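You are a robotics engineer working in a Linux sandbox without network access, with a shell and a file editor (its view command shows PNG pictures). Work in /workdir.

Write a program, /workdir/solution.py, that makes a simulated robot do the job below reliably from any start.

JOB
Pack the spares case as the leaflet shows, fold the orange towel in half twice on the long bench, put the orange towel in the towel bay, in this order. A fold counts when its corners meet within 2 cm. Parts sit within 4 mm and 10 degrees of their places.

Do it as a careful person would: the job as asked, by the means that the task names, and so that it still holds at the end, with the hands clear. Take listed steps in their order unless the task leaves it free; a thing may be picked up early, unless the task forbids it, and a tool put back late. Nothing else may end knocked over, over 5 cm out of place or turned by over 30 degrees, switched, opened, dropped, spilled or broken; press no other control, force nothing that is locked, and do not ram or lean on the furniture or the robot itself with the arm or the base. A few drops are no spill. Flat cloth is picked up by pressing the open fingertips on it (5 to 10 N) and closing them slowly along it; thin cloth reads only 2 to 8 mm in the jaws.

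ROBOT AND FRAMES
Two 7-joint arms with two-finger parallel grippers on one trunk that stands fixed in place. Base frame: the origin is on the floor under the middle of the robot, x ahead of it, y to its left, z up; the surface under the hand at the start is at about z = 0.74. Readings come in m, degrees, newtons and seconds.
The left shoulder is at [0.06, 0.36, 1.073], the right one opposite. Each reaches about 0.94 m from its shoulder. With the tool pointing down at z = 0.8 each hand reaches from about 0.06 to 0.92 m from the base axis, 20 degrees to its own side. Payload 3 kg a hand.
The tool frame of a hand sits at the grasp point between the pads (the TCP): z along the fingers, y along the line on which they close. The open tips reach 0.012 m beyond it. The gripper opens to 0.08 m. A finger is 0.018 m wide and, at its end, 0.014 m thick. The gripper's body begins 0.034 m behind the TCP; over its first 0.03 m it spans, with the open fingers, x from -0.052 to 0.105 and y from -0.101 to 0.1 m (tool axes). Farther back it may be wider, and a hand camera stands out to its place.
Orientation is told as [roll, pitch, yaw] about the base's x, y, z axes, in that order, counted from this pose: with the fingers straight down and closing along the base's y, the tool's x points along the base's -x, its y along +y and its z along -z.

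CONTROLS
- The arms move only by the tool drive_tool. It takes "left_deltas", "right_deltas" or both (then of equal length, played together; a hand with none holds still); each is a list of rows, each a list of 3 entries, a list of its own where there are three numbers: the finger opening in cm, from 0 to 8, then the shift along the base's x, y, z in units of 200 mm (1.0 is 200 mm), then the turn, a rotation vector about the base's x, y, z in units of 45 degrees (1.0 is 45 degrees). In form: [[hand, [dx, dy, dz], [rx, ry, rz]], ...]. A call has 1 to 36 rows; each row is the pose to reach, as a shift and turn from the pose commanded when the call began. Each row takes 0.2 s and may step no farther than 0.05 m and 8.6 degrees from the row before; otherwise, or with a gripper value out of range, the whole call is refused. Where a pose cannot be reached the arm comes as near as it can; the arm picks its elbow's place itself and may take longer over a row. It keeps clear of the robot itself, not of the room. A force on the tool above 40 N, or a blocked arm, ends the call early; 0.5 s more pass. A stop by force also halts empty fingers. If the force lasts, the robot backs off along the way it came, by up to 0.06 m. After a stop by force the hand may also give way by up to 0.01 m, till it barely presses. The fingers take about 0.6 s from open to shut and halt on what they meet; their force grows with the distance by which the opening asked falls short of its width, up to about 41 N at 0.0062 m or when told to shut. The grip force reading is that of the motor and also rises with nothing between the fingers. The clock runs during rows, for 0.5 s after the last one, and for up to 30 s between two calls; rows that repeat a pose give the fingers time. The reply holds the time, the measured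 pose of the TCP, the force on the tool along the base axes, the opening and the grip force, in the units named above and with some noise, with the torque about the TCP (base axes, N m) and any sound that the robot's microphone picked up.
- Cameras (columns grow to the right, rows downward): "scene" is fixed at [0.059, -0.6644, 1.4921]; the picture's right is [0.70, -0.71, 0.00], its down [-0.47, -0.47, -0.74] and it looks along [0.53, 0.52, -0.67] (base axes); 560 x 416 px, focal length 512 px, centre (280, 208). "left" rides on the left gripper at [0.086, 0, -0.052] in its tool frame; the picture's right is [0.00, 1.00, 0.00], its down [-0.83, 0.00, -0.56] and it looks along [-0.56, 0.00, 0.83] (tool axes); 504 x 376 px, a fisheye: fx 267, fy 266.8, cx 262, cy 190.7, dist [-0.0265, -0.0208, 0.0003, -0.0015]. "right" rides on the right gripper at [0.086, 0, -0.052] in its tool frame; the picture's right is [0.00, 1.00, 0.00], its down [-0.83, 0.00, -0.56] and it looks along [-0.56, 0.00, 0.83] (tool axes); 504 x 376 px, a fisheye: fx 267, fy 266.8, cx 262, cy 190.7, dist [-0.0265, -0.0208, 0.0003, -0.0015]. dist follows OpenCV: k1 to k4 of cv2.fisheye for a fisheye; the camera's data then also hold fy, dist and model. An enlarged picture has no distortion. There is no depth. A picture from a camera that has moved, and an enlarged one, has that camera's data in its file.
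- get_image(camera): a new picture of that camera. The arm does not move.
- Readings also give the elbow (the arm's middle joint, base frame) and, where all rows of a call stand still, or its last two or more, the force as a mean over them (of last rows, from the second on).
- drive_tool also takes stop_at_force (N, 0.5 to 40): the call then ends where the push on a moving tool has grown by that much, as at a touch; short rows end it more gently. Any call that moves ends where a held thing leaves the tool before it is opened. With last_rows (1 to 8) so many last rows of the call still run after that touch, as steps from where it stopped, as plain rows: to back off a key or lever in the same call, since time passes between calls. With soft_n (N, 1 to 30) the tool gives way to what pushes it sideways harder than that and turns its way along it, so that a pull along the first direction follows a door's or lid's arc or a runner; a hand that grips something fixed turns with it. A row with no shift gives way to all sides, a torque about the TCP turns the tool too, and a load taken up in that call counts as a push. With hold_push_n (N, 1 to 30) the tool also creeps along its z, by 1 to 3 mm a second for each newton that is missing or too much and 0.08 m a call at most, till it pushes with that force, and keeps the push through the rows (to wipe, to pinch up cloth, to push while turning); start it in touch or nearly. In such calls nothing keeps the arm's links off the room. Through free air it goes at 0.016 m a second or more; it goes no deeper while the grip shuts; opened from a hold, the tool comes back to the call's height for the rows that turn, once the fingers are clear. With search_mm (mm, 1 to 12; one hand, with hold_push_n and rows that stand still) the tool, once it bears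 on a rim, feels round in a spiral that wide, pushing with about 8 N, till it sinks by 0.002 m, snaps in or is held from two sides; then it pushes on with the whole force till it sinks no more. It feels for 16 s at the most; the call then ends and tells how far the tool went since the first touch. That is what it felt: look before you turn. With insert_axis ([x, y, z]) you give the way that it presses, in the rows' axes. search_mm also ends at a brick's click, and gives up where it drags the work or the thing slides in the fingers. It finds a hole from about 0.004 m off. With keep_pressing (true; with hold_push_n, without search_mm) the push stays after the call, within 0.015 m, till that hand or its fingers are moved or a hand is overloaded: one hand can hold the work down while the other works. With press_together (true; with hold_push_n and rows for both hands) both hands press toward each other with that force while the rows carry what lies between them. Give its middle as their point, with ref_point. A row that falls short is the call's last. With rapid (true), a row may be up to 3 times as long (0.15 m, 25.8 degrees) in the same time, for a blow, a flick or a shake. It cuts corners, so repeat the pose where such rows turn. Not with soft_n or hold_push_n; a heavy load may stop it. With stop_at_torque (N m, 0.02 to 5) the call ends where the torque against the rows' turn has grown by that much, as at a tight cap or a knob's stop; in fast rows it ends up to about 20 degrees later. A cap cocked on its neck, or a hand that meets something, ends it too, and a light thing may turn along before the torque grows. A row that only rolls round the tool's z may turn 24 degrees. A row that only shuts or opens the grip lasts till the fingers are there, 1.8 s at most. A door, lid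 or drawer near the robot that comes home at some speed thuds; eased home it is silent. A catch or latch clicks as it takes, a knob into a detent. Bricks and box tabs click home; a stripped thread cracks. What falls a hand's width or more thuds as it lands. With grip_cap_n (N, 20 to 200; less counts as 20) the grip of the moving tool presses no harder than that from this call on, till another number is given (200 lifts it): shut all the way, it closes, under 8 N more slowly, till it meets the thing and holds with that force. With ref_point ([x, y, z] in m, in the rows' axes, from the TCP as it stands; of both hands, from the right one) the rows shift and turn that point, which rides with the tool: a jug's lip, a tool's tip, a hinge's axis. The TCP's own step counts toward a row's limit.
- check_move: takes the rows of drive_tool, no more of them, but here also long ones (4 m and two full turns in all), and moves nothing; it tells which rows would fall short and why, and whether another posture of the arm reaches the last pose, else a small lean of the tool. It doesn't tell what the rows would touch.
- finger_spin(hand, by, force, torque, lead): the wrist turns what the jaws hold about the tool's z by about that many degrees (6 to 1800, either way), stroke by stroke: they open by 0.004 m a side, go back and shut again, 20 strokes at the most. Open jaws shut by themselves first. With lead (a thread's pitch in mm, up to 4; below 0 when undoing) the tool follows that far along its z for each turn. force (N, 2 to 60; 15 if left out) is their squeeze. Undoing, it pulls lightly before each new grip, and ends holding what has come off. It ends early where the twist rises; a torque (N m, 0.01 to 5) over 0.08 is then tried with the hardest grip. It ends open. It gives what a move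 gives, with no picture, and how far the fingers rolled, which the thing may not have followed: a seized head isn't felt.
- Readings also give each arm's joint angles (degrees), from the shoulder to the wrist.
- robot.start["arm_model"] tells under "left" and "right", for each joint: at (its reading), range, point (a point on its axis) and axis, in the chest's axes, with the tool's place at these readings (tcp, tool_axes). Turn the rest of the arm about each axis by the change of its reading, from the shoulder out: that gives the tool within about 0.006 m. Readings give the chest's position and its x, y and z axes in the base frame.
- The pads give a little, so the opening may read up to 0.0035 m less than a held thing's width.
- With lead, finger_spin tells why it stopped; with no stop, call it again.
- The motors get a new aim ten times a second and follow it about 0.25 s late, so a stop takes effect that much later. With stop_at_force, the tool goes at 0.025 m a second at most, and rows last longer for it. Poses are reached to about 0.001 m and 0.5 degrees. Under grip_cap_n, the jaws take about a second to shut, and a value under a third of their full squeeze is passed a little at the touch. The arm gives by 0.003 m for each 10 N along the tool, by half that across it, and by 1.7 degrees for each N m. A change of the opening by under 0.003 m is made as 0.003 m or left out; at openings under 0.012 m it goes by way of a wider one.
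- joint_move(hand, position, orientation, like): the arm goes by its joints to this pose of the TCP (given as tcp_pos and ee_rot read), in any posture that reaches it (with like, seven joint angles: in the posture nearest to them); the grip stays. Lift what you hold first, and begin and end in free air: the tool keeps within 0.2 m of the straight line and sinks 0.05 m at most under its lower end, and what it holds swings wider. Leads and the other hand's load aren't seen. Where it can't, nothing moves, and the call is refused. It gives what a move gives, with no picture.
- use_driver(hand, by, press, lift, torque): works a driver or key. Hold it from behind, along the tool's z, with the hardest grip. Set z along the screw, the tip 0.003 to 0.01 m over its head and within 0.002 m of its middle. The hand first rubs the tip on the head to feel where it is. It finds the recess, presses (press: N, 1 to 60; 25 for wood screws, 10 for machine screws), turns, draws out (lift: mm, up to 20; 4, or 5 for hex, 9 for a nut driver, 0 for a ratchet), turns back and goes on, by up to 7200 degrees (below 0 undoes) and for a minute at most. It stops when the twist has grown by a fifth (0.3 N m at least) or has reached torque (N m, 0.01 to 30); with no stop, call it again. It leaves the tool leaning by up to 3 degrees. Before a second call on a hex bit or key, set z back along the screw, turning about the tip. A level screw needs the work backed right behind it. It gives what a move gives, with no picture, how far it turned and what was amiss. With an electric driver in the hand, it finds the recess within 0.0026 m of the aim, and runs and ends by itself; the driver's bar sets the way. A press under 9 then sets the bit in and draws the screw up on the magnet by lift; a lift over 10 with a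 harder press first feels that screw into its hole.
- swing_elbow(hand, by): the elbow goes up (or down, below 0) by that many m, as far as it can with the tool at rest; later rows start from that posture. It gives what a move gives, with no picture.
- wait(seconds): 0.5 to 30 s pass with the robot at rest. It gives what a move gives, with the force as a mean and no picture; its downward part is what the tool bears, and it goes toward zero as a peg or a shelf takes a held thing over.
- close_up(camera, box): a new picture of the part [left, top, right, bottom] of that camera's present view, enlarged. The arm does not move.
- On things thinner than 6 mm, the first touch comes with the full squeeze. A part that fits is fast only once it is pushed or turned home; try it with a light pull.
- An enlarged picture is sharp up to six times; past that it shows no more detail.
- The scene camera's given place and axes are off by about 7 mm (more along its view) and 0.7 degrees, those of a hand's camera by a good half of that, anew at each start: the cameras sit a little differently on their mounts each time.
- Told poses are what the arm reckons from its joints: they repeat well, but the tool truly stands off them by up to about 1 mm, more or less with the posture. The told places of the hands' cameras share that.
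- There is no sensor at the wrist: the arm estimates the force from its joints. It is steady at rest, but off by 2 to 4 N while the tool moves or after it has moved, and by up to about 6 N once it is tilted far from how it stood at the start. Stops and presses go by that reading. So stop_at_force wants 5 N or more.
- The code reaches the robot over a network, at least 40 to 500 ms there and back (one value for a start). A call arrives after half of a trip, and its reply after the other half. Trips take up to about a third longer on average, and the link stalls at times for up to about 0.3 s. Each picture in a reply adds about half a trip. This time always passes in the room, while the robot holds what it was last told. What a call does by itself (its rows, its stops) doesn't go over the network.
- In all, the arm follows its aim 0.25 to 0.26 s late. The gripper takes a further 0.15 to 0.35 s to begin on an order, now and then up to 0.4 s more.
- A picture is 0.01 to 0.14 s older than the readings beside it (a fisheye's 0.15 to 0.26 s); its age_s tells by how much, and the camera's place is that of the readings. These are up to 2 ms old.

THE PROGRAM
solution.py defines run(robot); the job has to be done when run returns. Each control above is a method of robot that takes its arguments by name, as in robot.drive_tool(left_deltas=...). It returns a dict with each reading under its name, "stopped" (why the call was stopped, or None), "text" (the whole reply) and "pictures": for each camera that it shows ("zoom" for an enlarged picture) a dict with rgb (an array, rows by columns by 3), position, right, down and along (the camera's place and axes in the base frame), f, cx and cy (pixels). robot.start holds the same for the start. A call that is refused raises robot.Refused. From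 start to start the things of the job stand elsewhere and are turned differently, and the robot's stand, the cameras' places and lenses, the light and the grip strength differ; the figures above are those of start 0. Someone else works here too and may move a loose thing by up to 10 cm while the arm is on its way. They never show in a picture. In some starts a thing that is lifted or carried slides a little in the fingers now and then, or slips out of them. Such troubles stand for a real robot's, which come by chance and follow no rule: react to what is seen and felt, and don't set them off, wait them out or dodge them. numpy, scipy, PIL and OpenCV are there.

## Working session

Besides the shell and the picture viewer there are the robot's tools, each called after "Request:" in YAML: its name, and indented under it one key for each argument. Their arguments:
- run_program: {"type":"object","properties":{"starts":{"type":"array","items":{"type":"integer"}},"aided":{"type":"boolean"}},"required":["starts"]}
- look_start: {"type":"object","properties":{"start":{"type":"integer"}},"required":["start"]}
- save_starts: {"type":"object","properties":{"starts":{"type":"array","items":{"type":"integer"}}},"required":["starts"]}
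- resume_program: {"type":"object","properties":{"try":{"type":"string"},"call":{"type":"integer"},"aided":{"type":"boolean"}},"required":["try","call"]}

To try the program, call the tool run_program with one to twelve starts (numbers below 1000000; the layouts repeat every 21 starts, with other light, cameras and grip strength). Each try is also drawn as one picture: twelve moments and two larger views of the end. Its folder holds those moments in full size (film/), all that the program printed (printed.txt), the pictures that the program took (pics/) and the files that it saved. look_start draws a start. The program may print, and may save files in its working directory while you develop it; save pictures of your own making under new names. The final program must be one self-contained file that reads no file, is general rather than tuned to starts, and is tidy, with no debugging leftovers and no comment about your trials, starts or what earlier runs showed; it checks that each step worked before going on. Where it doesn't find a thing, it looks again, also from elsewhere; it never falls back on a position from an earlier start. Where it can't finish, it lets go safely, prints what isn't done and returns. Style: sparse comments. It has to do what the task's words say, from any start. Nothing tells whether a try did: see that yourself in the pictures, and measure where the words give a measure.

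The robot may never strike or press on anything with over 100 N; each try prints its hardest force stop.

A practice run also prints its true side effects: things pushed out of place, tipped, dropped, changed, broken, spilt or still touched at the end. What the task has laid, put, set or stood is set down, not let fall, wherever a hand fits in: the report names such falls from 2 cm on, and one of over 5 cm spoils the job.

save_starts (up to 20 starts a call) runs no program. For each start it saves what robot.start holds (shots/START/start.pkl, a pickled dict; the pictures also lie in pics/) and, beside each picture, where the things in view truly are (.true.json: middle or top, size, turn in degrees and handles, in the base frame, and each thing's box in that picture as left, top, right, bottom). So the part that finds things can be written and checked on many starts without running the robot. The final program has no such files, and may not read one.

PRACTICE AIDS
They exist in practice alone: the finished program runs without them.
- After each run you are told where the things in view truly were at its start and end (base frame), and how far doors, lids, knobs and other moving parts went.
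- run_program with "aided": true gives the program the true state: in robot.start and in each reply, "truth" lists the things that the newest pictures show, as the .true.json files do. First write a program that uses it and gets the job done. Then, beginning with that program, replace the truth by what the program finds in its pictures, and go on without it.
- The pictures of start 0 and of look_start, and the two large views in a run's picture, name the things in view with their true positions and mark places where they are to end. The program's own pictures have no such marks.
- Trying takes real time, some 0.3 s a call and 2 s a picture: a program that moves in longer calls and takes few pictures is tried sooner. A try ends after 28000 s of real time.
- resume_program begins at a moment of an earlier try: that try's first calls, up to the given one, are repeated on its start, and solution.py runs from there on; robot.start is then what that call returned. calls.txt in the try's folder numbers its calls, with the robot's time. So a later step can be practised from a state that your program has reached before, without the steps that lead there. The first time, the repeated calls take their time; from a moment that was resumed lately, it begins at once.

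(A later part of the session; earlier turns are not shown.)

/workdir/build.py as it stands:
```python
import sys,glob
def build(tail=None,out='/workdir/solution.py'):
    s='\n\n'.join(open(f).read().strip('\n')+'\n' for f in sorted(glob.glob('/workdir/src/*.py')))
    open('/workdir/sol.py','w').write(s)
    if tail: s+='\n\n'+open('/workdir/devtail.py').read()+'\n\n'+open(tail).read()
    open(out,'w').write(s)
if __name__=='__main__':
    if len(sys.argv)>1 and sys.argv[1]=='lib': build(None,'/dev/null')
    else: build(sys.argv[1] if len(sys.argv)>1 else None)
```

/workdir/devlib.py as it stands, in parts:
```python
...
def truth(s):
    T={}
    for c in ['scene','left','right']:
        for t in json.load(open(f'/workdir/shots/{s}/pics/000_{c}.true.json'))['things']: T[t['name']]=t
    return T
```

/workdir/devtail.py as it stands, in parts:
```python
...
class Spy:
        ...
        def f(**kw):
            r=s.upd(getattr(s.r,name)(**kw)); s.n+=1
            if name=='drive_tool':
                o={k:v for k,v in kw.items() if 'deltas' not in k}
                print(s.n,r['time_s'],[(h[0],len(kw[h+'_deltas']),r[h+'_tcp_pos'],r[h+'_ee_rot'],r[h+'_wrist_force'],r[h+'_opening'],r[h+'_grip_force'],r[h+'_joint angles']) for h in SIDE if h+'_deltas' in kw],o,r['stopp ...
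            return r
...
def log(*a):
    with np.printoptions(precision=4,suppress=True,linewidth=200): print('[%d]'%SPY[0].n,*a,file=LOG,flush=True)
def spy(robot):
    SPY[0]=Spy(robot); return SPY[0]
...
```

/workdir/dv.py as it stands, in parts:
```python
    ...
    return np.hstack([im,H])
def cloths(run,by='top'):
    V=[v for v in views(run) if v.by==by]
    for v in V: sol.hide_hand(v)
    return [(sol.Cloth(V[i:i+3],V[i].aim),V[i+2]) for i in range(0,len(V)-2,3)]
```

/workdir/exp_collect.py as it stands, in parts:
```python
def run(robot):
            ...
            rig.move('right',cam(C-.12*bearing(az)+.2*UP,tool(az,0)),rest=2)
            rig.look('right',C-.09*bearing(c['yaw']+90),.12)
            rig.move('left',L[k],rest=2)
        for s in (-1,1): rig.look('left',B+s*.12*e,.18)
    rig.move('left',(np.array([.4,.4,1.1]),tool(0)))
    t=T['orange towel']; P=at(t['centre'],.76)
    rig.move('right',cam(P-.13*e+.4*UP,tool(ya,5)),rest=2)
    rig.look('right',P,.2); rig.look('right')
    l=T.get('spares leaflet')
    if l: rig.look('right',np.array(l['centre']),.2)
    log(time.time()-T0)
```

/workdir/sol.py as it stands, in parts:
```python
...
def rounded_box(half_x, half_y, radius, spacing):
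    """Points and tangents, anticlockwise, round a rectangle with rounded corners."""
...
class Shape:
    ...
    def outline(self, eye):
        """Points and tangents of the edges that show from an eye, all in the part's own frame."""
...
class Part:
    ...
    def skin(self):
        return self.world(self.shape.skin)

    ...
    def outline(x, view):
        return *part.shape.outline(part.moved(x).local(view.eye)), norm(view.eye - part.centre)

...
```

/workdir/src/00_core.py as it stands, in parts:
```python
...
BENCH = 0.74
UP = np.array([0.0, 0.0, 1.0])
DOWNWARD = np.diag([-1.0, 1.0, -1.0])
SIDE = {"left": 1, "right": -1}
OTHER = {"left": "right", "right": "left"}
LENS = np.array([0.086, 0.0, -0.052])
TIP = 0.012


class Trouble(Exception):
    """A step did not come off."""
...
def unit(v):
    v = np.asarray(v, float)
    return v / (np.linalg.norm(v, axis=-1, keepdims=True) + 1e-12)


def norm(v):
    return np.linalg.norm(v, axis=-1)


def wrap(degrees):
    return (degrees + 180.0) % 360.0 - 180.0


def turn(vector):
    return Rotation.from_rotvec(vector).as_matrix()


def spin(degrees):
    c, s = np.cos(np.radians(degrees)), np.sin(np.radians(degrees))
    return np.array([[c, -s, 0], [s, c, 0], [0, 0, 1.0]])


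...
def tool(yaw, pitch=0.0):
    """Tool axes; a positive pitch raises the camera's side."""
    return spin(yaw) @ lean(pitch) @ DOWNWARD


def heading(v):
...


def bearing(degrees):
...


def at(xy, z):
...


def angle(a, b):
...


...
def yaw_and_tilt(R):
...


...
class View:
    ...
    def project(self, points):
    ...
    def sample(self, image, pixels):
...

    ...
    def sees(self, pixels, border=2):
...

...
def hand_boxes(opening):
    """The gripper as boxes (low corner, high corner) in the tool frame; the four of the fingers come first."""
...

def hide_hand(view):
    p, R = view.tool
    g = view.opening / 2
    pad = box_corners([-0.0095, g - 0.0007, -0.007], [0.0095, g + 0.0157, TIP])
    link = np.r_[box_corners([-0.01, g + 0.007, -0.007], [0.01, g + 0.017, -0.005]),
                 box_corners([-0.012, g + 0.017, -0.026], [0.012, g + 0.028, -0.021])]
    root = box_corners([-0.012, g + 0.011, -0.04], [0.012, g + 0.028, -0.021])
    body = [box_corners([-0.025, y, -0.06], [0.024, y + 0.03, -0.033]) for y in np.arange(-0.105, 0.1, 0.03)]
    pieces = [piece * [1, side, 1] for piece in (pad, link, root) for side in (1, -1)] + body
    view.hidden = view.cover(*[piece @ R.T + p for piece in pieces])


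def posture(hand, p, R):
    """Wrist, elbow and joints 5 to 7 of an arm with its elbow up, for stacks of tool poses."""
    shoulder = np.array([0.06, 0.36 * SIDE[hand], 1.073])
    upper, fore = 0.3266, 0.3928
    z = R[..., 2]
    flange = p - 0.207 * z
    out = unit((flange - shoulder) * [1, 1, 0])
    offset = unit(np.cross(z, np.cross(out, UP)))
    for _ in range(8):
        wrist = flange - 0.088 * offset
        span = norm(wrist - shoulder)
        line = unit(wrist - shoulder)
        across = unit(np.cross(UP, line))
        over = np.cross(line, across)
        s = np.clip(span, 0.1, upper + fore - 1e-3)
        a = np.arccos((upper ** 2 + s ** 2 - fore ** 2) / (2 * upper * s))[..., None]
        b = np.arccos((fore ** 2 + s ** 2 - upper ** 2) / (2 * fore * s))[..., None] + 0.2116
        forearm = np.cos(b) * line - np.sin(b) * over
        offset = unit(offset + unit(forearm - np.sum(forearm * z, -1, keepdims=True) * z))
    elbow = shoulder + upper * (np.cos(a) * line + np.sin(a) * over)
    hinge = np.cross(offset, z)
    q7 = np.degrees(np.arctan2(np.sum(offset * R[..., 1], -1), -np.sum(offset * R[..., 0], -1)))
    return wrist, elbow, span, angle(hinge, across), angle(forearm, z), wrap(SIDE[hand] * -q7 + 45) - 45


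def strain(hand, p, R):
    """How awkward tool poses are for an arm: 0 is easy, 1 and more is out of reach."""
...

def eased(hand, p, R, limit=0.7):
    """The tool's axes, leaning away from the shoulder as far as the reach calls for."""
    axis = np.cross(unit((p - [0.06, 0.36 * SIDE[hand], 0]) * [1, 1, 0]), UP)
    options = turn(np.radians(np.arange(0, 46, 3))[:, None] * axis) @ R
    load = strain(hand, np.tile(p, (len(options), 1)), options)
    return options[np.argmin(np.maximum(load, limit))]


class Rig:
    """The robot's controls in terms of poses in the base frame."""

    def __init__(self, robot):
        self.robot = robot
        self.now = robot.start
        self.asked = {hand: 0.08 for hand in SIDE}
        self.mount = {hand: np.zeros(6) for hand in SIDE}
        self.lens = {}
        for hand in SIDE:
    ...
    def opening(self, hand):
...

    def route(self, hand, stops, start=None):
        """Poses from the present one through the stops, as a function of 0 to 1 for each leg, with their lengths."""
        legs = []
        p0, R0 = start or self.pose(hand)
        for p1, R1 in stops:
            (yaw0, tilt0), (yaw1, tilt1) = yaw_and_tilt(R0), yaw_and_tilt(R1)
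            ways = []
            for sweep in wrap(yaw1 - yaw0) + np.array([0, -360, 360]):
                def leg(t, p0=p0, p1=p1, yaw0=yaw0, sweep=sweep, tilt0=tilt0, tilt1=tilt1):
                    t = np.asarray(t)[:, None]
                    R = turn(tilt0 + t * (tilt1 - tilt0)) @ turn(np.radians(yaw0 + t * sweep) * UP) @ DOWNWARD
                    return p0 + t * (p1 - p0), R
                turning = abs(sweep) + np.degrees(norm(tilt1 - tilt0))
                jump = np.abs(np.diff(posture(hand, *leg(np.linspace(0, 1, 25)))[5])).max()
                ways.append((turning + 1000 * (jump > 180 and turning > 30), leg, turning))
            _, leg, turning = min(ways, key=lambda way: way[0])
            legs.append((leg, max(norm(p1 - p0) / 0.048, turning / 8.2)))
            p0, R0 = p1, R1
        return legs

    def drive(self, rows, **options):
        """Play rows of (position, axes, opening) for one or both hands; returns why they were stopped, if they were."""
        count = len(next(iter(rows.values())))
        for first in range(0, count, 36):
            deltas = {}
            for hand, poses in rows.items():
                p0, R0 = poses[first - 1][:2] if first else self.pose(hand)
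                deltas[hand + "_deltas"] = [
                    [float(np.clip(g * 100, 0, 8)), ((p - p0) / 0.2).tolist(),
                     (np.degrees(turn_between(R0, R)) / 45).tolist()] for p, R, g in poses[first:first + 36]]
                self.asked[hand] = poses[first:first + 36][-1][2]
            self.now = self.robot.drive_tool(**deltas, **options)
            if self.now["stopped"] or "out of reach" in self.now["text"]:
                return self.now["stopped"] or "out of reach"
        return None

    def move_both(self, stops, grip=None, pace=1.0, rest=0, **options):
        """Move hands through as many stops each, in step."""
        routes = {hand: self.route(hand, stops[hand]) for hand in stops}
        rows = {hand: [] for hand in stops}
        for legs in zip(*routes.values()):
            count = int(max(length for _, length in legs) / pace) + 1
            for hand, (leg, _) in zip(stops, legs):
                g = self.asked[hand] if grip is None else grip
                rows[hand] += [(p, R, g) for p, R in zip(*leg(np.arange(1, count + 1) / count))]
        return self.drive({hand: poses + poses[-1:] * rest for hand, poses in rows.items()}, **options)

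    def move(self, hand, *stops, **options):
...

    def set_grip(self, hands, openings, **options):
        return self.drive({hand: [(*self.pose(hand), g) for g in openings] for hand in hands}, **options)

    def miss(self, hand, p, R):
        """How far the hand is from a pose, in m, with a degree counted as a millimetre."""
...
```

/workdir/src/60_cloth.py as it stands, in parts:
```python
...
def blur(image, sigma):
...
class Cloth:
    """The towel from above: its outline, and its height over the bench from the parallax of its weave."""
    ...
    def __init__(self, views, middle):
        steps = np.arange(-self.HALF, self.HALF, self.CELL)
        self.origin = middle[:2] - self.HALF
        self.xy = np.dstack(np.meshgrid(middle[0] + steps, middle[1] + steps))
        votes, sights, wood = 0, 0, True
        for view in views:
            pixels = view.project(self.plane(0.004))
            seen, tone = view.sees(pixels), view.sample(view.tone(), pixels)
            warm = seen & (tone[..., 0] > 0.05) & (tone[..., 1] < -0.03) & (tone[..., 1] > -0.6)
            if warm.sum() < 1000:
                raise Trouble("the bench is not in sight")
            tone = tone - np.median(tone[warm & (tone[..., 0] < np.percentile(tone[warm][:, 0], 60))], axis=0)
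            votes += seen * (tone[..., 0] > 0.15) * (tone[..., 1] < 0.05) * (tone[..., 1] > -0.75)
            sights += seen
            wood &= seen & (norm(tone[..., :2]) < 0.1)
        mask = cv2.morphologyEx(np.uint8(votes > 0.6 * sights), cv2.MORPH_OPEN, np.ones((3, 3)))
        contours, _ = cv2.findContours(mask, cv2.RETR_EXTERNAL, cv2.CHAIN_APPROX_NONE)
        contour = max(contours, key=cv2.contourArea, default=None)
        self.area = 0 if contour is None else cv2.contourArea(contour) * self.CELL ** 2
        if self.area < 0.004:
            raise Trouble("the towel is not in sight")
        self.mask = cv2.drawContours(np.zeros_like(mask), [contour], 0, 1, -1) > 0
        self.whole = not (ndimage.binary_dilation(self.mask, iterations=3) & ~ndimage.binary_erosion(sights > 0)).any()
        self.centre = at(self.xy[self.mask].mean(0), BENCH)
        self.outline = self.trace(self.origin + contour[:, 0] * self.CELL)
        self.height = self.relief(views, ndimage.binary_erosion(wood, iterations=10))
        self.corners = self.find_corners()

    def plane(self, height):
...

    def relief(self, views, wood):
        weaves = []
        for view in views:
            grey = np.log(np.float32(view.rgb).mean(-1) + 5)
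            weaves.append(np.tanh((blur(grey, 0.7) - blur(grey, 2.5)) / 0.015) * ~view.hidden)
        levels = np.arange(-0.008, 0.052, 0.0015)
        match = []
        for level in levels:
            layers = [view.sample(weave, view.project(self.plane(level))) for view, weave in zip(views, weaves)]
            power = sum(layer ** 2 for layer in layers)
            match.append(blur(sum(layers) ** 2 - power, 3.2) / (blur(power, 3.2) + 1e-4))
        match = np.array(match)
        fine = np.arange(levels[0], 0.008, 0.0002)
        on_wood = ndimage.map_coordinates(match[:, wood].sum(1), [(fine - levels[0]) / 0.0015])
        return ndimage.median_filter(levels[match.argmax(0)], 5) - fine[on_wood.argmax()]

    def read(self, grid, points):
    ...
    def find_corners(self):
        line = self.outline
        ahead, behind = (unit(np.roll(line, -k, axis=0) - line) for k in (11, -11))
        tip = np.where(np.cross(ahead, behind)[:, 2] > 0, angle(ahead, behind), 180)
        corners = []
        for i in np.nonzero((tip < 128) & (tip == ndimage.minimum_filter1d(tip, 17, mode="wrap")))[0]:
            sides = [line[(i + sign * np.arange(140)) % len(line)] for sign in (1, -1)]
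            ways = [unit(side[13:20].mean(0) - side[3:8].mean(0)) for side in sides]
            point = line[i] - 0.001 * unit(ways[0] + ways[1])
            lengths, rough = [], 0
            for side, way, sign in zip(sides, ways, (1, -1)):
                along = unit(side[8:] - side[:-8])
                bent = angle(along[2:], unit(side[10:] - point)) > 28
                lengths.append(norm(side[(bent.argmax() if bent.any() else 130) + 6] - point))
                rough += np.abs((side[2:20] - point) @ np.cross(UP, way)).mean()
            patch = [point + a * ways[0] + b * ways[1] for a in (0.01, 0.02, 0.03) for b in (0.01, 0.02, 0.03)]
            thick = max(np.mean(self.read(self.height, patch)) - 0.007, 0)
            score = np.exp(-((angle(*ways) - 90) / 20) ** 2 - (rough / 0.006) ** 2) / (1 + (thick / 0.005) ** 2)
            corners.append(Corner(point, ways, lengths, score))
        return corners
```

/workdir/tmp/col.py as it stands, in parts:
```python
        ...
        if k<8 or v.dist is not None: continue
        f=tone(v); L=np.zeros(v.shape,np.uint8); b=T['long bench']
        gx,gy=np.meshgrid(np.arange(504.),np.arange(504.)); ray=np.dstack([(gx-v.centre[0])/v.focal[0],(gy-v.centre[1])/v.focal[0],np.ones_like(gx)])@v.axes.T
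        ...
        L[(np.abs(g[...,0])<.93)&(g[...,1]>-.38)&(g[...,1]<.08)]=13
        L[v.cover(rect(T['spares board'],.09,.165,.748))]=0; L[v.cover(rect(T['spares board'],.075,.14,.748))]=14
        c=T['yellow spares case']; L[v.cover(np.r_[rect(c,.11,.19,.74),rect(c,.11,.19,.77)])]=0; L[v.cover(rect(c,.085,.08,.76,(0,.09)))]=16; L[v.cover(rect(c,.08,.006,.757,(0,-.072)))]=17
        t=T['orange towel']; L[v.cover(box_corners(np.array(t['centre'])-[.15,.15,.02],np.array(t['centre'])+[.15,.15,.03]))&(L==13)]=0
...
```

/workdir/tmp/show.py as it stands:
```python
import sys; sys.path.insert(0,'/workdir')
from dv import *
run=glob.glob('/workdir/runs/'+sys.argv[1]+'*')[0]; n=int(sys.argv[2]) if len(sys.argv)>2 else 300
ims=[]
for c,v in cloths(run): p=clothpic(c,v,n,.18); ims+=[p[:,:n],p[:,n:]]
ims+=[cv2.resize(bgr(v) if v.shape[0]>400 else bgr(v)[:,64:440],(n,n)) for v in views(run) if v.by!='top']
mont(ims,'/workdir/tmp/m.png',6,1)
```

```bash
cd /workdir
python3 - <<'EOF'
s=open('/workdir/src/00_core.py').read()
a=s.index("    def route(self, hand, stops, start=None):"); b=s.index("    def drive(self, rows")
s=s[:a]+s[b:]
s=s.replace('''class Rig:
''','''def route(hand, start, end, t):
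    """Poses at the fractions t of the way between two, turning so that the wrist stays within its range."""
    (yaw0, tilt0), (yaw1, tilt1) = yaw_and_tilt(start[1]), yaw_and_tilt(end[1])
    middle0, middle1 = (heading(p - SHOULDER[hand]) - 45 * SIDE[hand] for p in (start[0], end[0]))
    sweep = wrap(yaw1 - middle1) - wrap(yaw0 - middle0) + wrap(middle1 - middle0)
    if abs(sweep) > 335:
        sweep = wrap(sweep)
    t = np.asarray(t)[:, None]
    R = turn(tilt0 + t * (tilt1 - tilt0)) @ turn(np.radians(yaw0 + t * sweep) * UP) @ DOWNWARD
    return start[0] + t * (end[0] - start[0]), R


def rows_needed(hand, start, end):
    _, R = route(hand, start, end, np.linspace(0, 1, 13))
    turning = np.degrees(norm(Rotation.from_matrix(R[1:] @ R[:-1].transpose(0, 2, 1)).as_rotvec())).max() * 12
    return max(norm(end[0] - start[0]) / 0.048, turning / 8.2)


class Rig:
''')
a=s.index("        routes = {hand: self.route(hand, stops[hand]) for hand in stops}"); b=s.index("        return self.drive({hand: poses + poses[-1:] * rest")
s=s[:a]+'''        rows = {hand: [] for hand in stops}
        paths = [[self.pose(hand), *stops[hand]] for hand in stops]
        for legs in zip(*[list(zip(path, path[1:])) for path in paths]):
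            count = int(max(rows_needed(hand, *leg) for hand, leg in zip(stops, legs)) / pace) + 1
            for hand, leg in zip(stops, legs):
                g = self.asked[hand] if grip is None else grip
                rows[hand] += [(p, R, g) for p, R in zip(*route(hand, *leg, np.arange(1, count + 1) / count))]
'''+s[b:]
s=s.replace('''OTHER = {"left": "right", "right": "left"}
''','''OTHER = {"left": "right", "right": "left"}
SHOULDER = {hand: np.array([0.06, 0.36 * side, 1.073]) for hand, side in SIDE.items()}
''').replace("    shoulder = np.array([0.06, 0.36 * SIDE[hand], 1.073])\n","    shoulder = SHOULDER[hand]\n").replace("(p - [0.06, 0.36 * SIDE[hand], 0])","(p - SHOULDER[hand])")
s=s.replace("TIP = 0.012\n","TIP = 0.012\nSAFE = 0.9\n")
s=s.replace('''    def set_grip(self''','''    def go(self, stops, **options):
        """Like move_both, for free air: a move that is cut short is an error."""
        stopped = self.move_both(stops, **options)
        if stopped:
            raise Trouble(f"a move was cut short ({stopped})")

    def over(self, hand, height=SAFE):
        p, R = self.pose(hand)
        return at(p, max(p[2], height)), R

    def park(self, *hands):
        """Take empty hands up and out to their sides, with the elbows up."""
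        homes = {hand: (np.array([0.47, 0.5 * SIDE[hand], 1.03]), tool(-25 * SIDE[hand])) for hand in hands}
        away = [hand for hand in hands if self.miss(hand, *homes[hand]) > 0.02]
        if away and self.move_both({hand: [self.over(hand), homes[hand]] for hand in away}):
            for hand in away:
                self.move(hand, self.over(hand))
                self.move(hand, homes[hand])
        for hand in away:
            like = self.robot.start[hand + "_joint angles"]
            bent = np.abs(np.subtract(self.now[hand + "_joint angles"], like))[[0, 2, 4]].max() > 65
            if bent or self.miss(hand, *homes[hand]) > 0.02:
                try:
                    self.now = self.robot.joint_move(hand=hand, position=homes[hand][0].tolist(),
                                                     orientation=[0, 0, -25 * SIDE[hand]], like=list(like))
                except self.robot.Refused as refusal:
                    raise Trouble(f"the {hand} arm cannot be parked ({refusal})")

    def set_grip(self''')
s=s.replace('''def hide_hand(view):''','''def hand_gaps(p, R, opening, points):
    """For stacks of poses: how far each box of the hand is from the nearest of some points."""
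    points = points[norm(points - p.mean(0)) < 0.32 + norm(p - p.mean(0)).max()]
    boxes = hand_boxes(opening)
    if not len(points):
        return np.ones((len(p), len(boxes)))
    local = np.float32((points - p[:, None]) @ R)
    gaps = []
    for low, high in np.float32(boxes):
        x, y, z = (np.maximum(low[k] - local[..., k], local[..., k] - high[k]) for k in range(3))
        outside = np.sqrt(np.maximum(x, 0) ** 2 + np.maximum(y, 0) ** 2 + np.maximum(z, 0) ** 2)
        gaps.append((outside + np.minimum(np.maximum(np.maximum(x, y), z), 0)).min(1))
    return np.array(gaps).T


def hide_hand(view):''')
s=s.replace('''def eased(hand''','''def arms_apart(left, right):
    """The room between the forearms and wrists of the two arms at their tool poses."""
    t = np.linspace(0, 1, 7)[:, None]
    links = []
    for hand, (p, R) in zip(SIDE, (left, right)):
        wrist, elbow = posture(hand, p, R)[:2]
        links.append(np.r_[elbow + t * (wrist - elbow), p - (0.14 + 0.12 * t) * R[:, 2]])
    return norm(links[0][:, None] - links[1]).min() - 0.11


def eased(hand''')
open('/workdir/src/00_core.py','w').write(s)

s=open('/workdir/src/60_cloth.py').read()
a=s.index("        votes, sights, wood"); b=s.index("        mask = cv2.morphologyEx")
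s=s[:a]+'''        votes, sights, bench, weaves = 0, 0, True, []
        for view in views:
            pixels = view.project(self.plane(0.004))
            seen, tone = view.sees(pixels), view.sample(view.tone(), pixels)
            warm = tone[seen & (tone[..., 0] > 0.05) & (tone[..., 1] < -0.03) & (tone[..., 1] > -0.6)]
            if len(warm) < 1000:
                raise Trouble("the bench is not in sight")
            tone = view.tone() - np.median(warm[warm[:, 0] <= np.percentile(warm[:, 0], 60)], axis=0)
            orange = (tone[..., 0] > 0.15) & (tone[..., 1] < 0.05) & (tone[..., 1] > -0.75)
            wood = norm(tone[..., :2]) < 0.1
            plain = ndimage.binary_erosion(orange, iterations=3) | ndimage.binary_erosion(wood, iterations=5)
            grey = np.log(np.float32(view.rgb).mean(-1) + 5)
            weaves.append(np.tanh((blur(grey, 0.7) - blur(grey, 2.2)) / 0.015) * (plain & ~view.hidden))
            votes += seen * view.sample(np.float32(orange), pixels)
            sights += seen
            bench &= seen & (view.sample(np.float32(wood), pixels) > 0.5)
'''+s[b:]
s=s.replace("self.height = self.relief(views, ndimage.binary_erosion(wood, iterations=10))","self.height = self.relief(views, weaves, ndimage.binary_erosion(bench, iterations=16))")
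a=s.index("    def relief(self"); b=s.index("        levels = np.arange(-0.008")
s=s[:a]+"    def relief(self, views, weaves, wood):\n"+s[b:]
s=s.replace('''            match.append(blur(sum(layers) ** 2 - power, 3.2) / (blur(power, 3.2) + 1e-4))
''','''            agreement = blur(sum(layers) ** 2 - power, 3.2) / (blur(power, 3.2) + 0.05)
            match.append(agreement + 0.7 * blur(agreement, 8))
''').replace("np.mean(self.read(self.height, patch))","np.median(self.read(self.height, patch))")
s+='''
    def quad(self):
        """Corners of the four straight sides that fit the outline, and how far the outline strays from them."""
        line = self.outline[:, :2]
        box = cv2.boxPoints(cv2.minAreaRect(np.float32(line))).astype(float)
        sides = []
        for a, b in zip(box, np.roll(box, -1, axis=0)):
            along = unit(b - a)
            run, off = (line - a) @ along / norm(b - a), np.abs((line - a) @ [-along[1], along[0]])
            near = line[(run > 0.1) & (run < 0.9) & (off < 0.03)]
            if len(near) < 10:
                return np.c_[box, np.full(4, BENCH)], 1.0
            vx, vy, x, y = cv2.fitLine(np.float32(near), cv2.DIST_L1, 0, 1e-4, 1e-3).ravel()
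            sides.append([-vy, vx, vx * y - vy * x])
        sides = np.array(sides, float)
        corners = np.array([np.linalg.lstsq(sides[[i - 1, i], :2], sides[[i - 1, i], 2])[0] for i in range(4)])
        stray = max(norm(line - corners[:, None]).min(1).max(), np.abs(line @ sides[:, :2].T - sides[:, 2]).min(1).max())
        return np.c_[corners, np.full(4, BENCH)], stray
'''
open('/workdir/src/60_cloth.py','w').write(s)
EOF
cat > src/30_site.py <<'EOF'
# ---------------------------------------------------------------- the bench and what stands on it

BENCH_HALF, BOARD_HALF, CASE_HALF, LEAFLET_HALF = (0.94, 0.389), (0.08, 0.155), (0.098, 0.176), (0.21, 0.095)
BOARD_TOP, FLOOR, FOAM, RIM = BENCH + 0.008, BENCH + 0.005, BENCH + 0.017, BENCH + 0.03
BAY = np.array([0, 0.082, FLOOR])


class Slab:
    """A rectangle on the bench; its own frame keeps the base frame's heights."""

    def __init__(self, centre, yaw, half):
        self.centre, self.yaw, self.half = at(centre, 0), yaw, np.array(half)
        self.axes = spin(yaw)

    def world(self, points):
        return np.asarray(points) @ self.axes.T + self.centre

    def local(self, points):
        return (points - self.centre) @ self.axes

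    def distance(self, points):
        d = np.abs(self.local(points)[..., :2]) - self.half
        return norm(np.maximum(d, 0)) + np.minimum(d.max(-1), 0)

    def border(self, z, spacing=0.008):
        return self.world(rounded_box(*self.half, 0.002, spacing)[0] + z * UP)


class Site:
    """Where things are. The case's y points to its towel bay, the bench's and the leaflet's away from the robot."""

    def __init__(self, bench, board, case, leaflet):
        self.bench, self.board, self.case, self.leaflet = bench, board, case, leaflet
        self.parts = {}

    def obstacles(self, without=None):
        divider = [[x, -0.009, RIM] for x in np.arange(-0.09, 0.1, 0.008)]
        points = [self.case.border(RIM), self.case.border(RIM - 0.012), self.case.world(divider)]
        if self.leaflet:
            points.append(self.leaflet.world([[x, -0.095 + 0.134 * t, BENCH + 0.265 * t]
                                              for x in np.linspace(-0.21, 0.21, 22) for t in np.linspace(0, 1, 16)]))
        return np.concatenate(points + [part.skin() for shape, part in self.parts.items() if shape is not without])

    def room(self, points):
        """The distance to the nearest thing that stands on the bench, or to its edge."""
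        slabs = [slab.distance(points) for slab in (self.board, self.case, self.leaflet) if slab]
        return np.min(slabs + [-self.bench.distance(points)], axis=0)

    def spots(self, spacing=0.015):
        """A grid of free points on the bench in front of the robot."""
        grid = np.array([[x, y, BENCH] for x in np.arange(0.3, 0.85, spacing) for y in np.arange(-0.4, 0.3, spacing)])
        return grid[self.room(grid) > 0.03]
EOF
cat > src/70_towel.py <<'EOF'
# ---------------------------------------------------------------- handling the towel

class Towel:
    """Spreads the towel, folds it by lifting it along each fold line, and stows it."""
    SIDE, INSET, LAYER = 0.275, 0.017, 0.006

    def __init__(self, rig, site, place):
        self.rig, self.site, self.place = rig, site, place
        self.obstacles = site.obstacles()
        self.missed = []

    def look(self, reach=0.24):
        rig = self.rig
        rig.park("left")
        for _ in range(3):
            yaw, views = heading(self.place - SHOULDER["right"]), []
            for back, side in ((0.13, -0.07), (0.13, 0.07), (0.03, 0)):
                eye = at(self.place, BENCH + 0.13 + 1.1 * reach) + spin(yaw) @ [-back, side, 0]
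                R = tool(yaw, 28 - 120 * back + 4)
                rig.go({"right": [rig.over("right"), (eye - R @ LENS, R)]}, grip=0.08, rest=2)
                views.append(rig.look("right", at(self.place, BENCH), reach))
            cloth = Cloth(views, self.place)
            self.place = cloth.centre
            if cloth.whole:
                break
            reach = 0.27
        return cloth

    def cost(self, hand, p, R, opening):
        """For stacks of poses: the strain, or more than 1 where the hand would touch something."""
        gap = hand_gaps(p, R, opening, self.obstacles).min(1)
        return np.maximum(strain(hand, p, R), 1 + (0.006 - gap) / 0.02)

    def pinch_pose(self, hand, spot, yaws, width, pitches=(0, -8, 8, 16)):
        """The easiest way to set a hand on a spot, with its cost."""
        options = list(itertools.product(yaws, pitches))
        R = np.array([tool(*option) for option in options])
        p = at(spot, BENCH + self.LAYER) - TIP * R[..., 2]
        cost = self.cost(hand, p, R, width)
        best = np.argmin(np.maximum(cost, 0.5) + [0.006 * abs(pitch - pitches[0]) for _, pitch in options])
        return (p[best], R[best]), cost[best]

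    def pinch_poses(self, holds, width):
        """Poses for two hands at (spot, direction to the other hand), and whether the hands swap them; or None."""
        plans = []
        pitches = (0, -8, 8, 16) if norm(holds[0][0] - holds[1][0]) > 0.15 else (-8, -15)
        for swap in (1, -1):
            found = {hand: self.pinch_pose(hand, spot, [heading(way)], width, pitches)
                     for hand, (spot, way) in zip(SIDE, holds[::swap])}
            poses = {hand: pose for hand, (pose, _) in found.items()}
            crossed = heading(poses["left"][0] - poses["right"][0]) < 0
            cost = max([cost for _, cost in found.values()] + [0.85 - arms_apart(*poses.values()) / 0.1, crossed * 0.8])
            plans.append((cost, swap, poses))
        cost, swap, poses = min(plans, key=lambda plan: plan[0])
        return (poses, swap) if cost < 0.9 else None

    def pinch(self, poses, width, thickness, press=7, least=0.002):
        """Press the fingertips on the cloth, close them along it and lift; whether every hand holds enough of it."""
        rig = self.rig
        rig.park(*[hand for hand in SIDE if hand not in poses])
        rig.go({hand: [rig.over(hand), (at(p, SAFE), R), (p + (thickness + 0.015) * UP, R)]
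                for hand, (p, R) in poses.items()}, grip=width)
        for hand, (p, R) in poses.items():
            for _ in range(3):
                rig.move(hand, (p - 0.01 * UP, R), stop_at_force=6, pace=0.3)
                if rig.pose(hand)[0][2] < p[2] + thickness:
                    break
            rig.set_grip([hand], [width] * 3 + list(np.arange(width, 0, -0.005)) + [0] * 3, hold_push_n=press)
        rig.go({hand: [(rig.pose(hand)[0] + 0.025 * UP, R)] for hand, (_, R) in poses.items()}, rest=2)
        empty = [hand for hand in poses if rig.opening(hand) < least]
        if empty:
            self.missed += [poses[hand][0] for hand in empty]
            rig.move_both({hand: [(p + thickness * UP, R)] for hand, (p, R) in poses.items()})
            self.release(poses, width)
        return not empty

    def release(self, hands, width):
        rig = self.rig
        rig.set_grip(hands, list(np.linspace(0.012, width, 4)) + [width] * 2)
        rig.move_both({hand: [rig.over(hand)] for hand in hands})

    def hold_poses(self, middle, line, span):
        """Both hands on a line with their cameras outward."""
        poses = {}
        for hand, side in SIDE.items():
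            p, R = middle + side * span / 2 * bearing(line), tool(line + 90 + 90 * side, -10 * (span < 0.15))
            poses[hand] = p, eased(hand, p, R)
        return poses

    def choose_lay(self, lines, sense, span, width, length, run):
        """Where the hands end and how their line is turned, to lay a cloth of this size with the most room."""
        spots, options = self.site.spots(), []
        shape = np.array([[x, y, 0] for x in np.linspace(-length - run, 0.025, 7) for y in np.linspace(-0.5, 0.5, 7) * width])
        slack = np.clip(-shape[:, 0] - length, 0, None) * 0.6
        for line in lines:
            way = line - 90 * sense
            room = (self.site.room(spots[:, None] + shape @ spin(way).T) + slack).min(1)
            load = np.max([strain(hand, at([0, 0], rise) + spots + side * span / 2 * bearing(line) - back * bearing(way),
                                  np.tile(tool(line + 90 + 90 * side), (len(spots), 1, 1))) - ease
                           for hand, side in SIDE.items()
                           for back, rise, ease in ((0, 0.02, 0), (length + run, length, 0.5))], axis=0)
            score = np.minimum(room, 0.045) - 0.06 * np.maximum(load - 0.4, 0) - 0.01 * norm(spots[:, :2] - [0.55, 0])
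            options += [(score[i], spots[i], line) for i in np.argsort(-score)[:8]]
        options.sort(key=lambda option: -option[0])
        for _, spot, line in options:
            poses = self.hold_poses(at(spot, BENCH + 0.022), line, span)
            if all(self.cost(hand, p[None], R[None], 0.04)[0] < 1 for hand, (p, R) in poses.items()):
                return spot, line
        return options[0][1:]

    def lay(self, end, line, sense, span, drop, low, stretch=None):
        """Lift the cloth between both hands and draw it out on the bench, sideways to their line."""
        rig = self.rig
        left, right = (rig.pose(hand)[0] for hand in SIDE)
        middle, line0, span0 = (left + right) / 2, heading(left - right), norm(left - right)
        way, top = bearing(line - 90 * sense), BENCH + drop + 0.045

        def through(stops, **options):
            poses = [self.hold_poses(*stop) for stop in stops]
            return rig.move_both({hand: [pose[hand] for pose in poses] for hand in SIDE}, **options)

        start, sweep = at(end - (drop + 0.05) * way, top), wrap(line - 90) - wrap(line0 - 90)
        lifted = at(middle, BENCH + 0.65 * drop + 0.045)
        stops = [(lifted, line0, span0)] + [(at(lifted + t * (start - lifted), top), line0 + t * sweep, span0)
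                                            for t in np.linspace(0.2, 1, 5)]
        stopped = through(stops, rest=2)
        if not stopped and span > span0 + 0.004:
            through([(start, line, max(span - 0.015, span0)), (start, line, span)], stop_at_force=9, pace=0.4)
            span = norm(rig.pose("left")[0] - rig.pose("right")[0])
        held = all(rig.opening(hand) > 0.002 for hand in SIDE)
        stopped = through([(at(end - back * way, BENCH + height), line, span) for back, height in (
            (drop + 0.05, drop + 0.02), (drop, 0.72 * drop + 0.025), (0.68 * drop, 0.58 * drop + 0.025),
            (-0.012, low + 0.02), (0, low))], rest=2) or stopped
        if rig.pose("left")[0][2] > BENCH + low + 0.02:
            for hand in SIDE:
                rig.move(hand, (at(rig.pose(hand)[0], BENCH + 0.06), rig.pose(hand)[1]))
        self.release(SIDE, 0.045)
        self.place = end - drop / 2 * way
        return held and not stopped

    # Spreading

    def edge_holds(self, cloth):
        """Pairs of spots on one edge of the towel, most promising first, with the length of cloth between them."""
        def hold(corner, k):
            return corner.point + self.INSET * corner.ways[k] + 0.03 * corner.ways[1 - k], corner.ways[k]

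        plans = []
        for a, b in itertools.permutations([corner for corner in cloth.corners if corner.score > 0.12], 2):
            chord = b.point - a.point
            if 0.13 < norm(chord) < self.SIDE + 0.025:
                skew = max(angle(a.ways[0], chord), angle(b.ways[1], -chord))
                promise = np.sqrt(a.score * b.score) * (0.6 + norm(chord) / self.SIDE) / (1 + (skew / 50) ** 2)
                plans.append((promise, [hold(a, 0), hold(b, 1)], self.SIDE - 2 * self.INSET - 0.006))
        for corner, k in itertools.product(cloth.corners, (0, 1)):
            length = min(corner.lengths[k], self.SIDE)
            if length > 0.135:
                end = corner.point + (length - 0.02) * corner.ways[k]
                end = cloth.outline[norm(cloth.outline - end).argmin()]
                along = unit(end - corner.point)
                spot = end + 0.03 * np.cross(UP, along) * (1 - 2 * k)
                holds = [hold(corner, k), (spot, -along)][::1 - 2 * k]
                plans.append((corner.score * length / self.SIDE, holds, 0))
        return sorted(plans, key=lambda plan: -plan[0] * 0.5 ** sum(self.misses(spot) for spot, _ in plan[1]))

    def misses(self, spot):
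        return sum(norm((spot - other)[:2]) < 0.015 for other in self.missed)

    def spread_by_edge(self, cloth):
        for promise, holds, span in self.edge_holds(cloth):
            plan = promise > 0.12 and self.pinch_poses(holds, 0.04)
            if plan:
                poses, swap = plan
                if self.pinch(poses, 0.04, max(cloth.read(cloth.height, [spot for spot, _ in holds]).max(), 0) + 0.002):
                    span = max(span, norm(holds[0][0] - holds[1][0]))
                    across = self.site.bench.yaw + 180
                    end, line = self.choose_lay(across + np.array([0, -12, 12]), -swap, span, self.SIDE, 0.25, 0.04)
                    self.lay(end, line, -swap, span, 0.245, 0.022)
                return True
        return False

    def spread_by_tip(self, cloth):
        """Hang the towel from one point and draw it out, which bares the corner farthest from there."""
        rig, options = self.rig, []
        tips = [(corner.score, corner.point, corner.inward) for corner in cloth.corners]
        tips += [(0, point, unit(cloth.centre - point)) for point in cloth.outline[::25]]
        for (score, point, inward), hand in itertools.product(tips, SIDE):
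            spot = point + 0.04 * inward
            pose, cost = self.pinch_pose(hand, spot, heading(inward) + np.array([90, -90]), 0.045)
            worth = score + 3 * norm(point - cloth.centre) - max(cost, 0.5) - 5 * (cost > 0.9) - 0.4 * self.misses(spot)
            options.append((worth, hand, pose, inward))
        worth, hand, pose, inward = max(options, key=lambda option: option[0])
        if worth < -3:
            raise Trouble("the towel lies out of reach")
        if self.pinch({hand: pose}, 0.045, max(cloth.read(cloth.height, pose[0]), 0) + 0.012):
            end, line = self.choose_lay([self.site.bench.yaw + 180], -1, 0, 0.24, 0.35, 0.02)
            way, yaw = bearing(line + 90), min(line, line - 180, key=lambda yaw: abs(wrap(yaw + 45 * SIDE[hand])))
            stops = [at(end - back * way, BENCH + height) for back, height in
                     ((0.2, 0.39), (0.35, 0.38), (0.29, 0.28), (0.14, 0.12), (-0.02, 0.045), (0, 0.024))]
            rig.move(hand, rig.over(hand), *[(p, eased(hand, p, tool(yaw))) for p in stops], rest=2)
            self.release([hand], 0.045)
            self.place = end - 0.17 * way

    def spread(self):
        """Returns the corners of the towel once it lies flat and in the clear."""
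        for _ in range(16):
            cloth = self.look()
            corners, stray = cloth.quad()
            sides = norm(corners - np.roll(corners, 1, axis=0))
            if stray < 0.014 and sides.min() > 0.93 * self.SIDE and np.percentile(cloth.height[cloth.mask], 92) < 0.013:
                return corners
            if not self.spread_by_edge(cloth):
                self.spread_by_tip(cloth)
        raise Trouble("the towel does not come to lie flat")

    # Folding

    def fold(self, corners, layers, lines):
        """Pinch the fold line at both ends, lift, and lay the doubled cloth down; whether that went as planned."""
        thickness, width = self.LAYER * layers, 0.03 + 0.01 * layers
        middles = (corners + np.roll(corners, -1, axis=0)) / 2
        pairs = sorted([middles[::2], middles[1::2]], key=lambda pair: norm(pair[0] - pair[1]))
        if layers == 1:
            pairs.sort(key=lambda pair: abs(pair[0, 0] - pair[1, 0]))
        for a, b in pairs[:3 - layers]:
            if a[1] < b[1]:
                a, b = b, a
            along, span = unit(b - a), norm(b - a) - 2 * self.INSET
            end, line, sense = max(((*self.choose_lay(lines, sense, span, norm(b - a), 0.14, 0.04), sense) for sense in (1, -1)),
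                                   key=lambda lay: self.site.room(lay[0] - 0.07 * bearing(lay[1] - 90 * lay[2])))
            shift = -sense * SHEAR[layers] * np.cross(UP, along)
            plan = self.pinch_poses([(a + shift + self.INSET * along, along), (b + shift - self.INSET * along, -along)], width)
            if plan and plan[1] == 1:
                return (self.pinch(plan[0], width, thickness, 5 + 2 * layers)
                        and self.lay(end, line, sense, span, 0.135, 0.028 + 0.007 * layers))
        return False


SHEAR = {1: 0.005, 2: 0.007}
EOF
cat > exp_cloth.py <<'EOF'
def true_site(robot):
    for c in ('scene','left','right'): robot.get_image(camera=c)
    T=robot.T; S=lambda n,half,k='centre': Slab(T[n][k],T[n]['yaw'],half) if n in T else None
    return Site(S('long bench',BENCH_HALF,'top'),S('spares board',BOARD_HALF),S('yellow spares case',CASE_HALF),S('spares leaflet',LEAFLET_HALF))
def corners(tag=''):
    t=SPY[0].T['orange towel']; C=np.array(t['own_corners']); D=norm(C[:,None,:2]-C[:,:2])
    log(tag,C.tolist(),'xy',np.sort(D[np.triu_indices(4,1)]),t['lies_open']); return C
def traced(cls,*names):
    for name in names:
        def wrapit(f,name=name):
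            def g(*a,**k):
                r=f(*a,**k)
                if name=='look': corners('look'); q,s=r.quad(); log('  quad',norm(q-np.roll(q,1,0)),round(s,4),round(r.area,4),np.percentile(r.height[r.mask],[8,50,92]),[round(c.score,2) for c in r.corners])
                elif name=='pinch': log(name,{h:np.round(p,3).tolist() for h,(p,R) in a[1].items()},r,[a[0].rig.opening(h) for h in a[1]])
                elif name=='lay': log(name,a[1:],r)
                else: log(name,r)
                return r
            return g
        setattr(cls,name,wrapit(getattr(cls,name)))
traced(Towel,'look','pinch','lay','spread_by_edge','spread_by_tip','fold')
EOF
cat > exp_t7.py <<'EOF'
exec(open('/workdir/exp_cloth.py').read())
def run(robot):
    robot=spy(robot); rig=Rig(robot); rig.park('left','right'); site=true_site(robot)
    tw=Towel(rig,site,np.array(robot.T['orange towel']['centre']))
    try:
      for cycle in range(2):
        q=tw.spread()
        tw.fold(q,1,np.array([45,135])); c=tw.look(.2); q,s=c.quad()
        tw.fold(q,2,np.array([90,70,110])); c=tw.look(.16)
    except Exception:
        import traceback; log(traceback.format_exc())
    log(time.time()-T0)
EOF
sed -i "s/def cloths(run,by='top')/def cloths(run,by='look')/" dv.py; sed -i "s/v.by!='top'/v.by not in ('top','look')/" tmp/show.py
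python3 build.py exp_t7.py; python3 - <<'EOF'
import sys; sys.path.insert(0,'/workdir')
from dv import *; from sol import *; from devlib import truth
import time
T=truth(0); S=lambda n,half,k='centre': Slab(T[n][k],T[n]['yaw'],half) if n in T else None
site=Site(S('long bench',BENCH_HALF,'top'),S('spares board',BOARD_HALF),S('yellow spares case',CASE_HALF),S('spares leaflet',LEAFLET_HALF))
tw=Towel(None,site,None)
for a in (([90,78,102],1,.235,.275,.25,.04),([90],-1,.235,.275,.25,.04),([90],-1,0,.24,.35,.02),([45,135],1,.24,.275,.14,.04),([45,135],-1,.24,.275,.14,.04)):
    t=time.time(); print(tw.choose_lay(*a),time.time()-t)
for c,v in cloths('/workdir/runs/015_start7','top'):
    print(c.quad())
    for p in tw.edge_holds(c)[:3]: r=tw.pinch_poses(p[1],.04); print(p[0],np.round([h[0] for h in p[1]],3).tolist(),p[2],r and r[1])
EOF
```

```text
(array([ 0.72 , -0.055,  0.74 ]), 90) 0.08131861686706543
(array([ 0.51 , -0.055,  0.74 ]), 90) 0.030347824096679688
(array([ 0.39 , -0.055,  0.74 ]), 90) 0.048647165298461914
(array([ 0.645, -0.025,  0.74 ]), 135) 0.07067537307739258
(array([ 0.585, -0.145,  0.74 ]), 135) 0.05507254600524902
(array([[ 0.38190945, -0.04230843,  0.74      ],
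       [ 0.54270471, -0.26363819,  0.74      ],
       [ 0.7264021 , -0.12829046,  0.74      ],
       [ 0.60403083,  0.07519806,  0.74      ]]), np.float64(0.10062049319421282))
1.1151131446435187 [[0.703, -0.121, 0.74], [0.588, 0.045, 0.74]] 0.23500000000000001 -1
0.8342916328949532 [[0.606, 0.04, 0.74], [0.431, -0.052, 0.74]] 0.23500000000000001 1
0.6679825039604624 [[0.606, 0.04, 0.74], [0.439, -0.047, 0.74]] 0 1
(array([[ 0.46215721,  0.08527353,  0.74      ],
       [ 0.45910723, -0.1879414 ,  0.74      ],
       [ 0.72848811, -0.18623748,  0.74      ],
       [ 0.73225133,  0.08209581,  0.74      ]]), np.float64(0.007127691038613745))
1.474801942800446 [[0.48, -0.159, 0.74], [0.709, -0.155, 0.74]] 0.23500000000000001 None
1.4642256066474784 [[0.697, -0.169, 0.74], [0.697, 0.065, 0.74]] 0.23500000000000001 -1
1.4242388121723362 [[0.497, 0.068, 0.74], [0.494, -0.172, 0.74]] 0.23500000000000001 1
```

Request:
run_program:
  starts: [7,9,17]
  aided: true

```text
start 7: the program ran to its end; ended at 9 s after 9 calls; force stops 0; side effects: none; picture: runs/020_start7/film.png
truly, at the start (base frame, m): yellow spares case middle [0.571, -0.421, 0.755], turned -117.0 degrees; green grease pot middle [0.684, 0.308, 0.761], turned -99.0 degrees; orange seal pot middle [0.506, 0.265, 0.768], turned -94.0 degrees; blue line spool middle [0.422, 0.157, 0.761], turned 94.0 degrees; teal defog bottle middle [0.619, 0.189, 0.782], turned -141.0 degrees; marker beacon middle [0.703, 0.179, 0.779], turned -102.0 degrees; black valve stopper middle [0.46, 0.306, 0.763], turned -53.0 degrees; brass valve insert middle [0.567, 0.159, 0.76], turned -150.0 degrees; pink mouthpiece middle [0.479, 0.177, 0.767], turned -74.0 degrees; purple torch battery middle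 [0.644, 0.259, 0.78], turned 147.0 degrees; inflator nipple middle [0.528, 0.328, 0.761], turned -59.0 degrees; orange towel middle [0.635, -0.009, 0.758], its own corners [[0.614, -0.065, 0.743], [0.534, -0.005, 0.755], [0.586, 0.084, 0.752], [0.774, -0.081, 0.743]], 41% lying open; long bench top [0.749, -0.59, 0.74], turned -90.0 degrees; towel bay top [0.645, -0.457, 0.745], turned -117.0 degrees; spares board middle [0.556, 0.223, 0.748], turned -94.0 degrees
truly, at the end (base frame, m): yellow spares case middle [0.571, -0.421, 0.755], turned -117.0 degrees; green grease pot middle [0.684, 0.308, 0.761], turned -99.0 degrees; orange seal pot middle [0.506, 0.265, 0.768], turned -94.0 degrees; blue line spool middle [0.422, 0.157, 0.761], turned 94.0 degrees; teal defog bottle middle [0.619, 0.189, 0.782], turned -141.0 degrees; marker beacon middle [0.703, 0.179, 0.779], turned -102.0 degrees; black valve stopper middle [0.46, 0.306, 0.763], turned -53.0 degrees; brass valve insert middle [0.567, 0.159, 0.76], turned -150.0 degrees; pink mouthpiece middle [0.479, 0.177, 0.767], turned -74.0 degrees; purple torch battery middle [0.644, 0.259, 0.78], turned 147.0 degrees; inflator nipple middle [0.528, 0.328, 0.761], turned -59.0 degrees; orange towel middle [0.635, -0.009, 0.758], its own corners [[0.614, -0.065, 0.743], [0.534, -0.005, 0.755], [0.586, 0.084, 0.752], [0.774, -0.081, 0.743]], 41% lying open; long bench top [0.749, -0.59, 0.74], turned -90.0 degrees; towel bay top [0.645, -0.457, 0.745], turned -117.0 degrees; spares board middle [0.556, 0.223, 0.748], turned -94.0 degrees; spares leaflet middle [0.961, -0.053, 0.873], turned -78.0 degrees

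start 9: the program ran to its end; ended at 13 s after 9 calls; force stops 0; side effects: none; picture: runs/020_start9/film.png
truly, at the start (base frame, m): yellow spares case middle [0.558, -0.391, 0.755], turned 151.0 degrees; green grease pot middle [0.566, 0.243, 0.764], turned -78.0 degrees; orange seal pot middle [0.381, 0.262, 0.768], turned 109.0 degrees; blue line spool middle [0.468, 0.208, 0.758], turned 162.0 degrees; teal defog bottle middle [0.602, 0.368, 0.782], turned -58.0 degrees; marker beacon middle [0.501, 0.358, 0.779], turned -4.0 degrees; black valve stopper middle [0.367, 0.369, 0.763], turned -6.0 degrees; brass valve insert middle [0.429, 0.359, 0.76], turned 31.0 degrees; pink mouthpiece middle [0.636, 0.189, 0.751], turned -3.0 degrees; purple torch battery middle [0.614, 0.323, 0.78], turned -50.0 degrees; inflator nipple middle [0.319, 0.325, 0.748], turned 18.0 degrees; orange towel middle [0.592, 0.026, 0.762], its own corners [[0.563, -0.016, 0.743], [0.512, 0.073, 0.743], [0.547, 0.085, 0.785], [0.673, -0.084, 0.743]], 29% lying open; long bench top [0.699, -0.54, 0.74], turned -90.0 degrees; towel bay top [0.519, -0.463, 0.745], turned 151.0 degrees; spares board middle [0.498, 0.3, 0.748], turned -90.0 degrees
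truly, at the end (base frame, m): yellow spares case middle [0.558, -0.391, 0.755], turned 151.0 degrees; green grease pot middle [0.566, 0.243, 0.764], turned -78.0 degrees; orange seal pot middle [0.381, 0.262, 0.768], turned 109.0 degrees; blue line spool middle [0.468, 0.208, 0.758], turned 162.0 degrees; teal defog bottle middle [0.602, 0.368, 0.782], turned -58.0 degrees; marker beacon middle [0.501, 0.358, 0.779], turned -4.0 degrees; black valve stopper middle [0.367, 0.369, 0.763], turned -6.0 degrees; brass valve insert middle [0.429, 0.359, 0.76], turned 31.0 degrees; pink mouthpiece middle [0.636, 0.189, 0.751], turned -3.0 degrees; purple torch battery middle [0.614, 0.323, 0.78], turned -50.0 degrees; inflator nipple middle [0.319, 0.325, 0.748], turned 18.0 degrees; orange towel middle [0.592, 0.026, 0.762], its own corners [[0.563, -0.016, 0.743], [0.512, 0.073, 0.743], [0.547, 0.085, 0.785], [0.673, -0.084, 0.743]], 29% lying open; long bench top [0.699, -0.54, 0.74], turned -90.0 degrees; towel bay top [0.519, -0.463, 0.745], turned 151.0 degrees; spares board middle [0.498, 0.3, 0.748], turned -90.0 degrees; spares leaflet middle [0.938, -0.09, 0.873], turned -83.0 degrees

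start 17: the program ran to its end; ended at 338 s after 134 calls; force stops 0; side effects: none; picture: runs/020_start17/film.png
truly, at the start (base frame, m): yellow spares case middle [0.527, -0.479, 0.755], turned -100.0 degrees; green grease pot middle [0.402, 0.141, 0.764], turned 11.0 degrees; orange seal pot middle [0.453, 0.178, 0.768], turned -90.0 degrees; blue line spool middle [0.378, 0.067, 0.761], turned 156.0 degrees; teal defog bottle middle [0.608, 0.199, 0.782], turned -67.0 degrees; marker beacon middle [0.52, 0.145, 0.779], turned -59.0 degrees; black valve stopper middle [0.399, 0.202, 0.763], turned -18.0 degrees; brass valve insert middle [0.688, 0.082, 0.751], turned 85.0 degrees; pink mouthpiece middle [0.509, 0.203, 0.767], turned 99.0 degrees; purple torch battery middle [0.701, 0.132, 0.749], turned -92.0 degrees; inflator nipple middle [0.493, 0.053, 0.761], turned 147.0 degrees; orange towel middle [0.62, -0.138, 0.761], its own corners [[0.596, -0.175, 0.743], [0.539, -0.09, 0.744], [0.56, -0.16, 0.799], [0.679, -0.238, 0.743]], 28% lying open; long bench top [0.699, -0.69, 0.74], turned -90.0 degrees; towel bay top [0.607, -0.494, 0.745], turned -100.0 degrees; spares board middle [0.505, 0.14, 0.748], turned -90.0 degrees
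truly, at the end (base frame, m): yellow spares case middle [0.527, -0.479, 0.755], turned -100.0 degrees; green grease pot middle [0.402, 0.141, 0.764], turned 11.0 degrees; orange seal pot middle [0.453, 0.178, 0.768], turned -90.0 degrees; blue line spool middle [0.378, 0.067, 0.761], turned 156.0 degrees; teal defog bottle middle [0.608, 0.199, 0.782], turned -67.0 degrees; marker beacon middle [0.52, 0.145, 0.779], turned -59.0 degrees; black valve stopper middle [0.399, 0.202, 0.763], turned -18.0 degrees; brass valve insert middle [0.688, 0.082, 0.751], turned 85.0 degrees; pink mouthpiece middle [0.509, 0.203, 0.767], turned 99.0 degrees; purple torch battery middle [0.701, 0.132, 0.749], turned -92.0 degrees; inflator nipple middle [0.493, 0.053, 0.761], turned 147.0 degrees; orange towel middle [0.628, -0.125, 0.744], its own corners [[0.473, -0.019, 0.743], [0.733, 0.04, 0.743], [0.725, -0.227, 0.743], [0.528, -0.285, 0.744]], 95% lying open; long bench top [0.699, -0.69, 0.74], turned -90.0 degrees; towel bay top [0.607, -0.494, 0.745], turned -100.0 degrees; spares leaflet middle [0.894, -0.111, 0.873], turned -89.0 degrees; spares board middle [0.505, 0.14, 0.748], turned -90.0 degrees
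```

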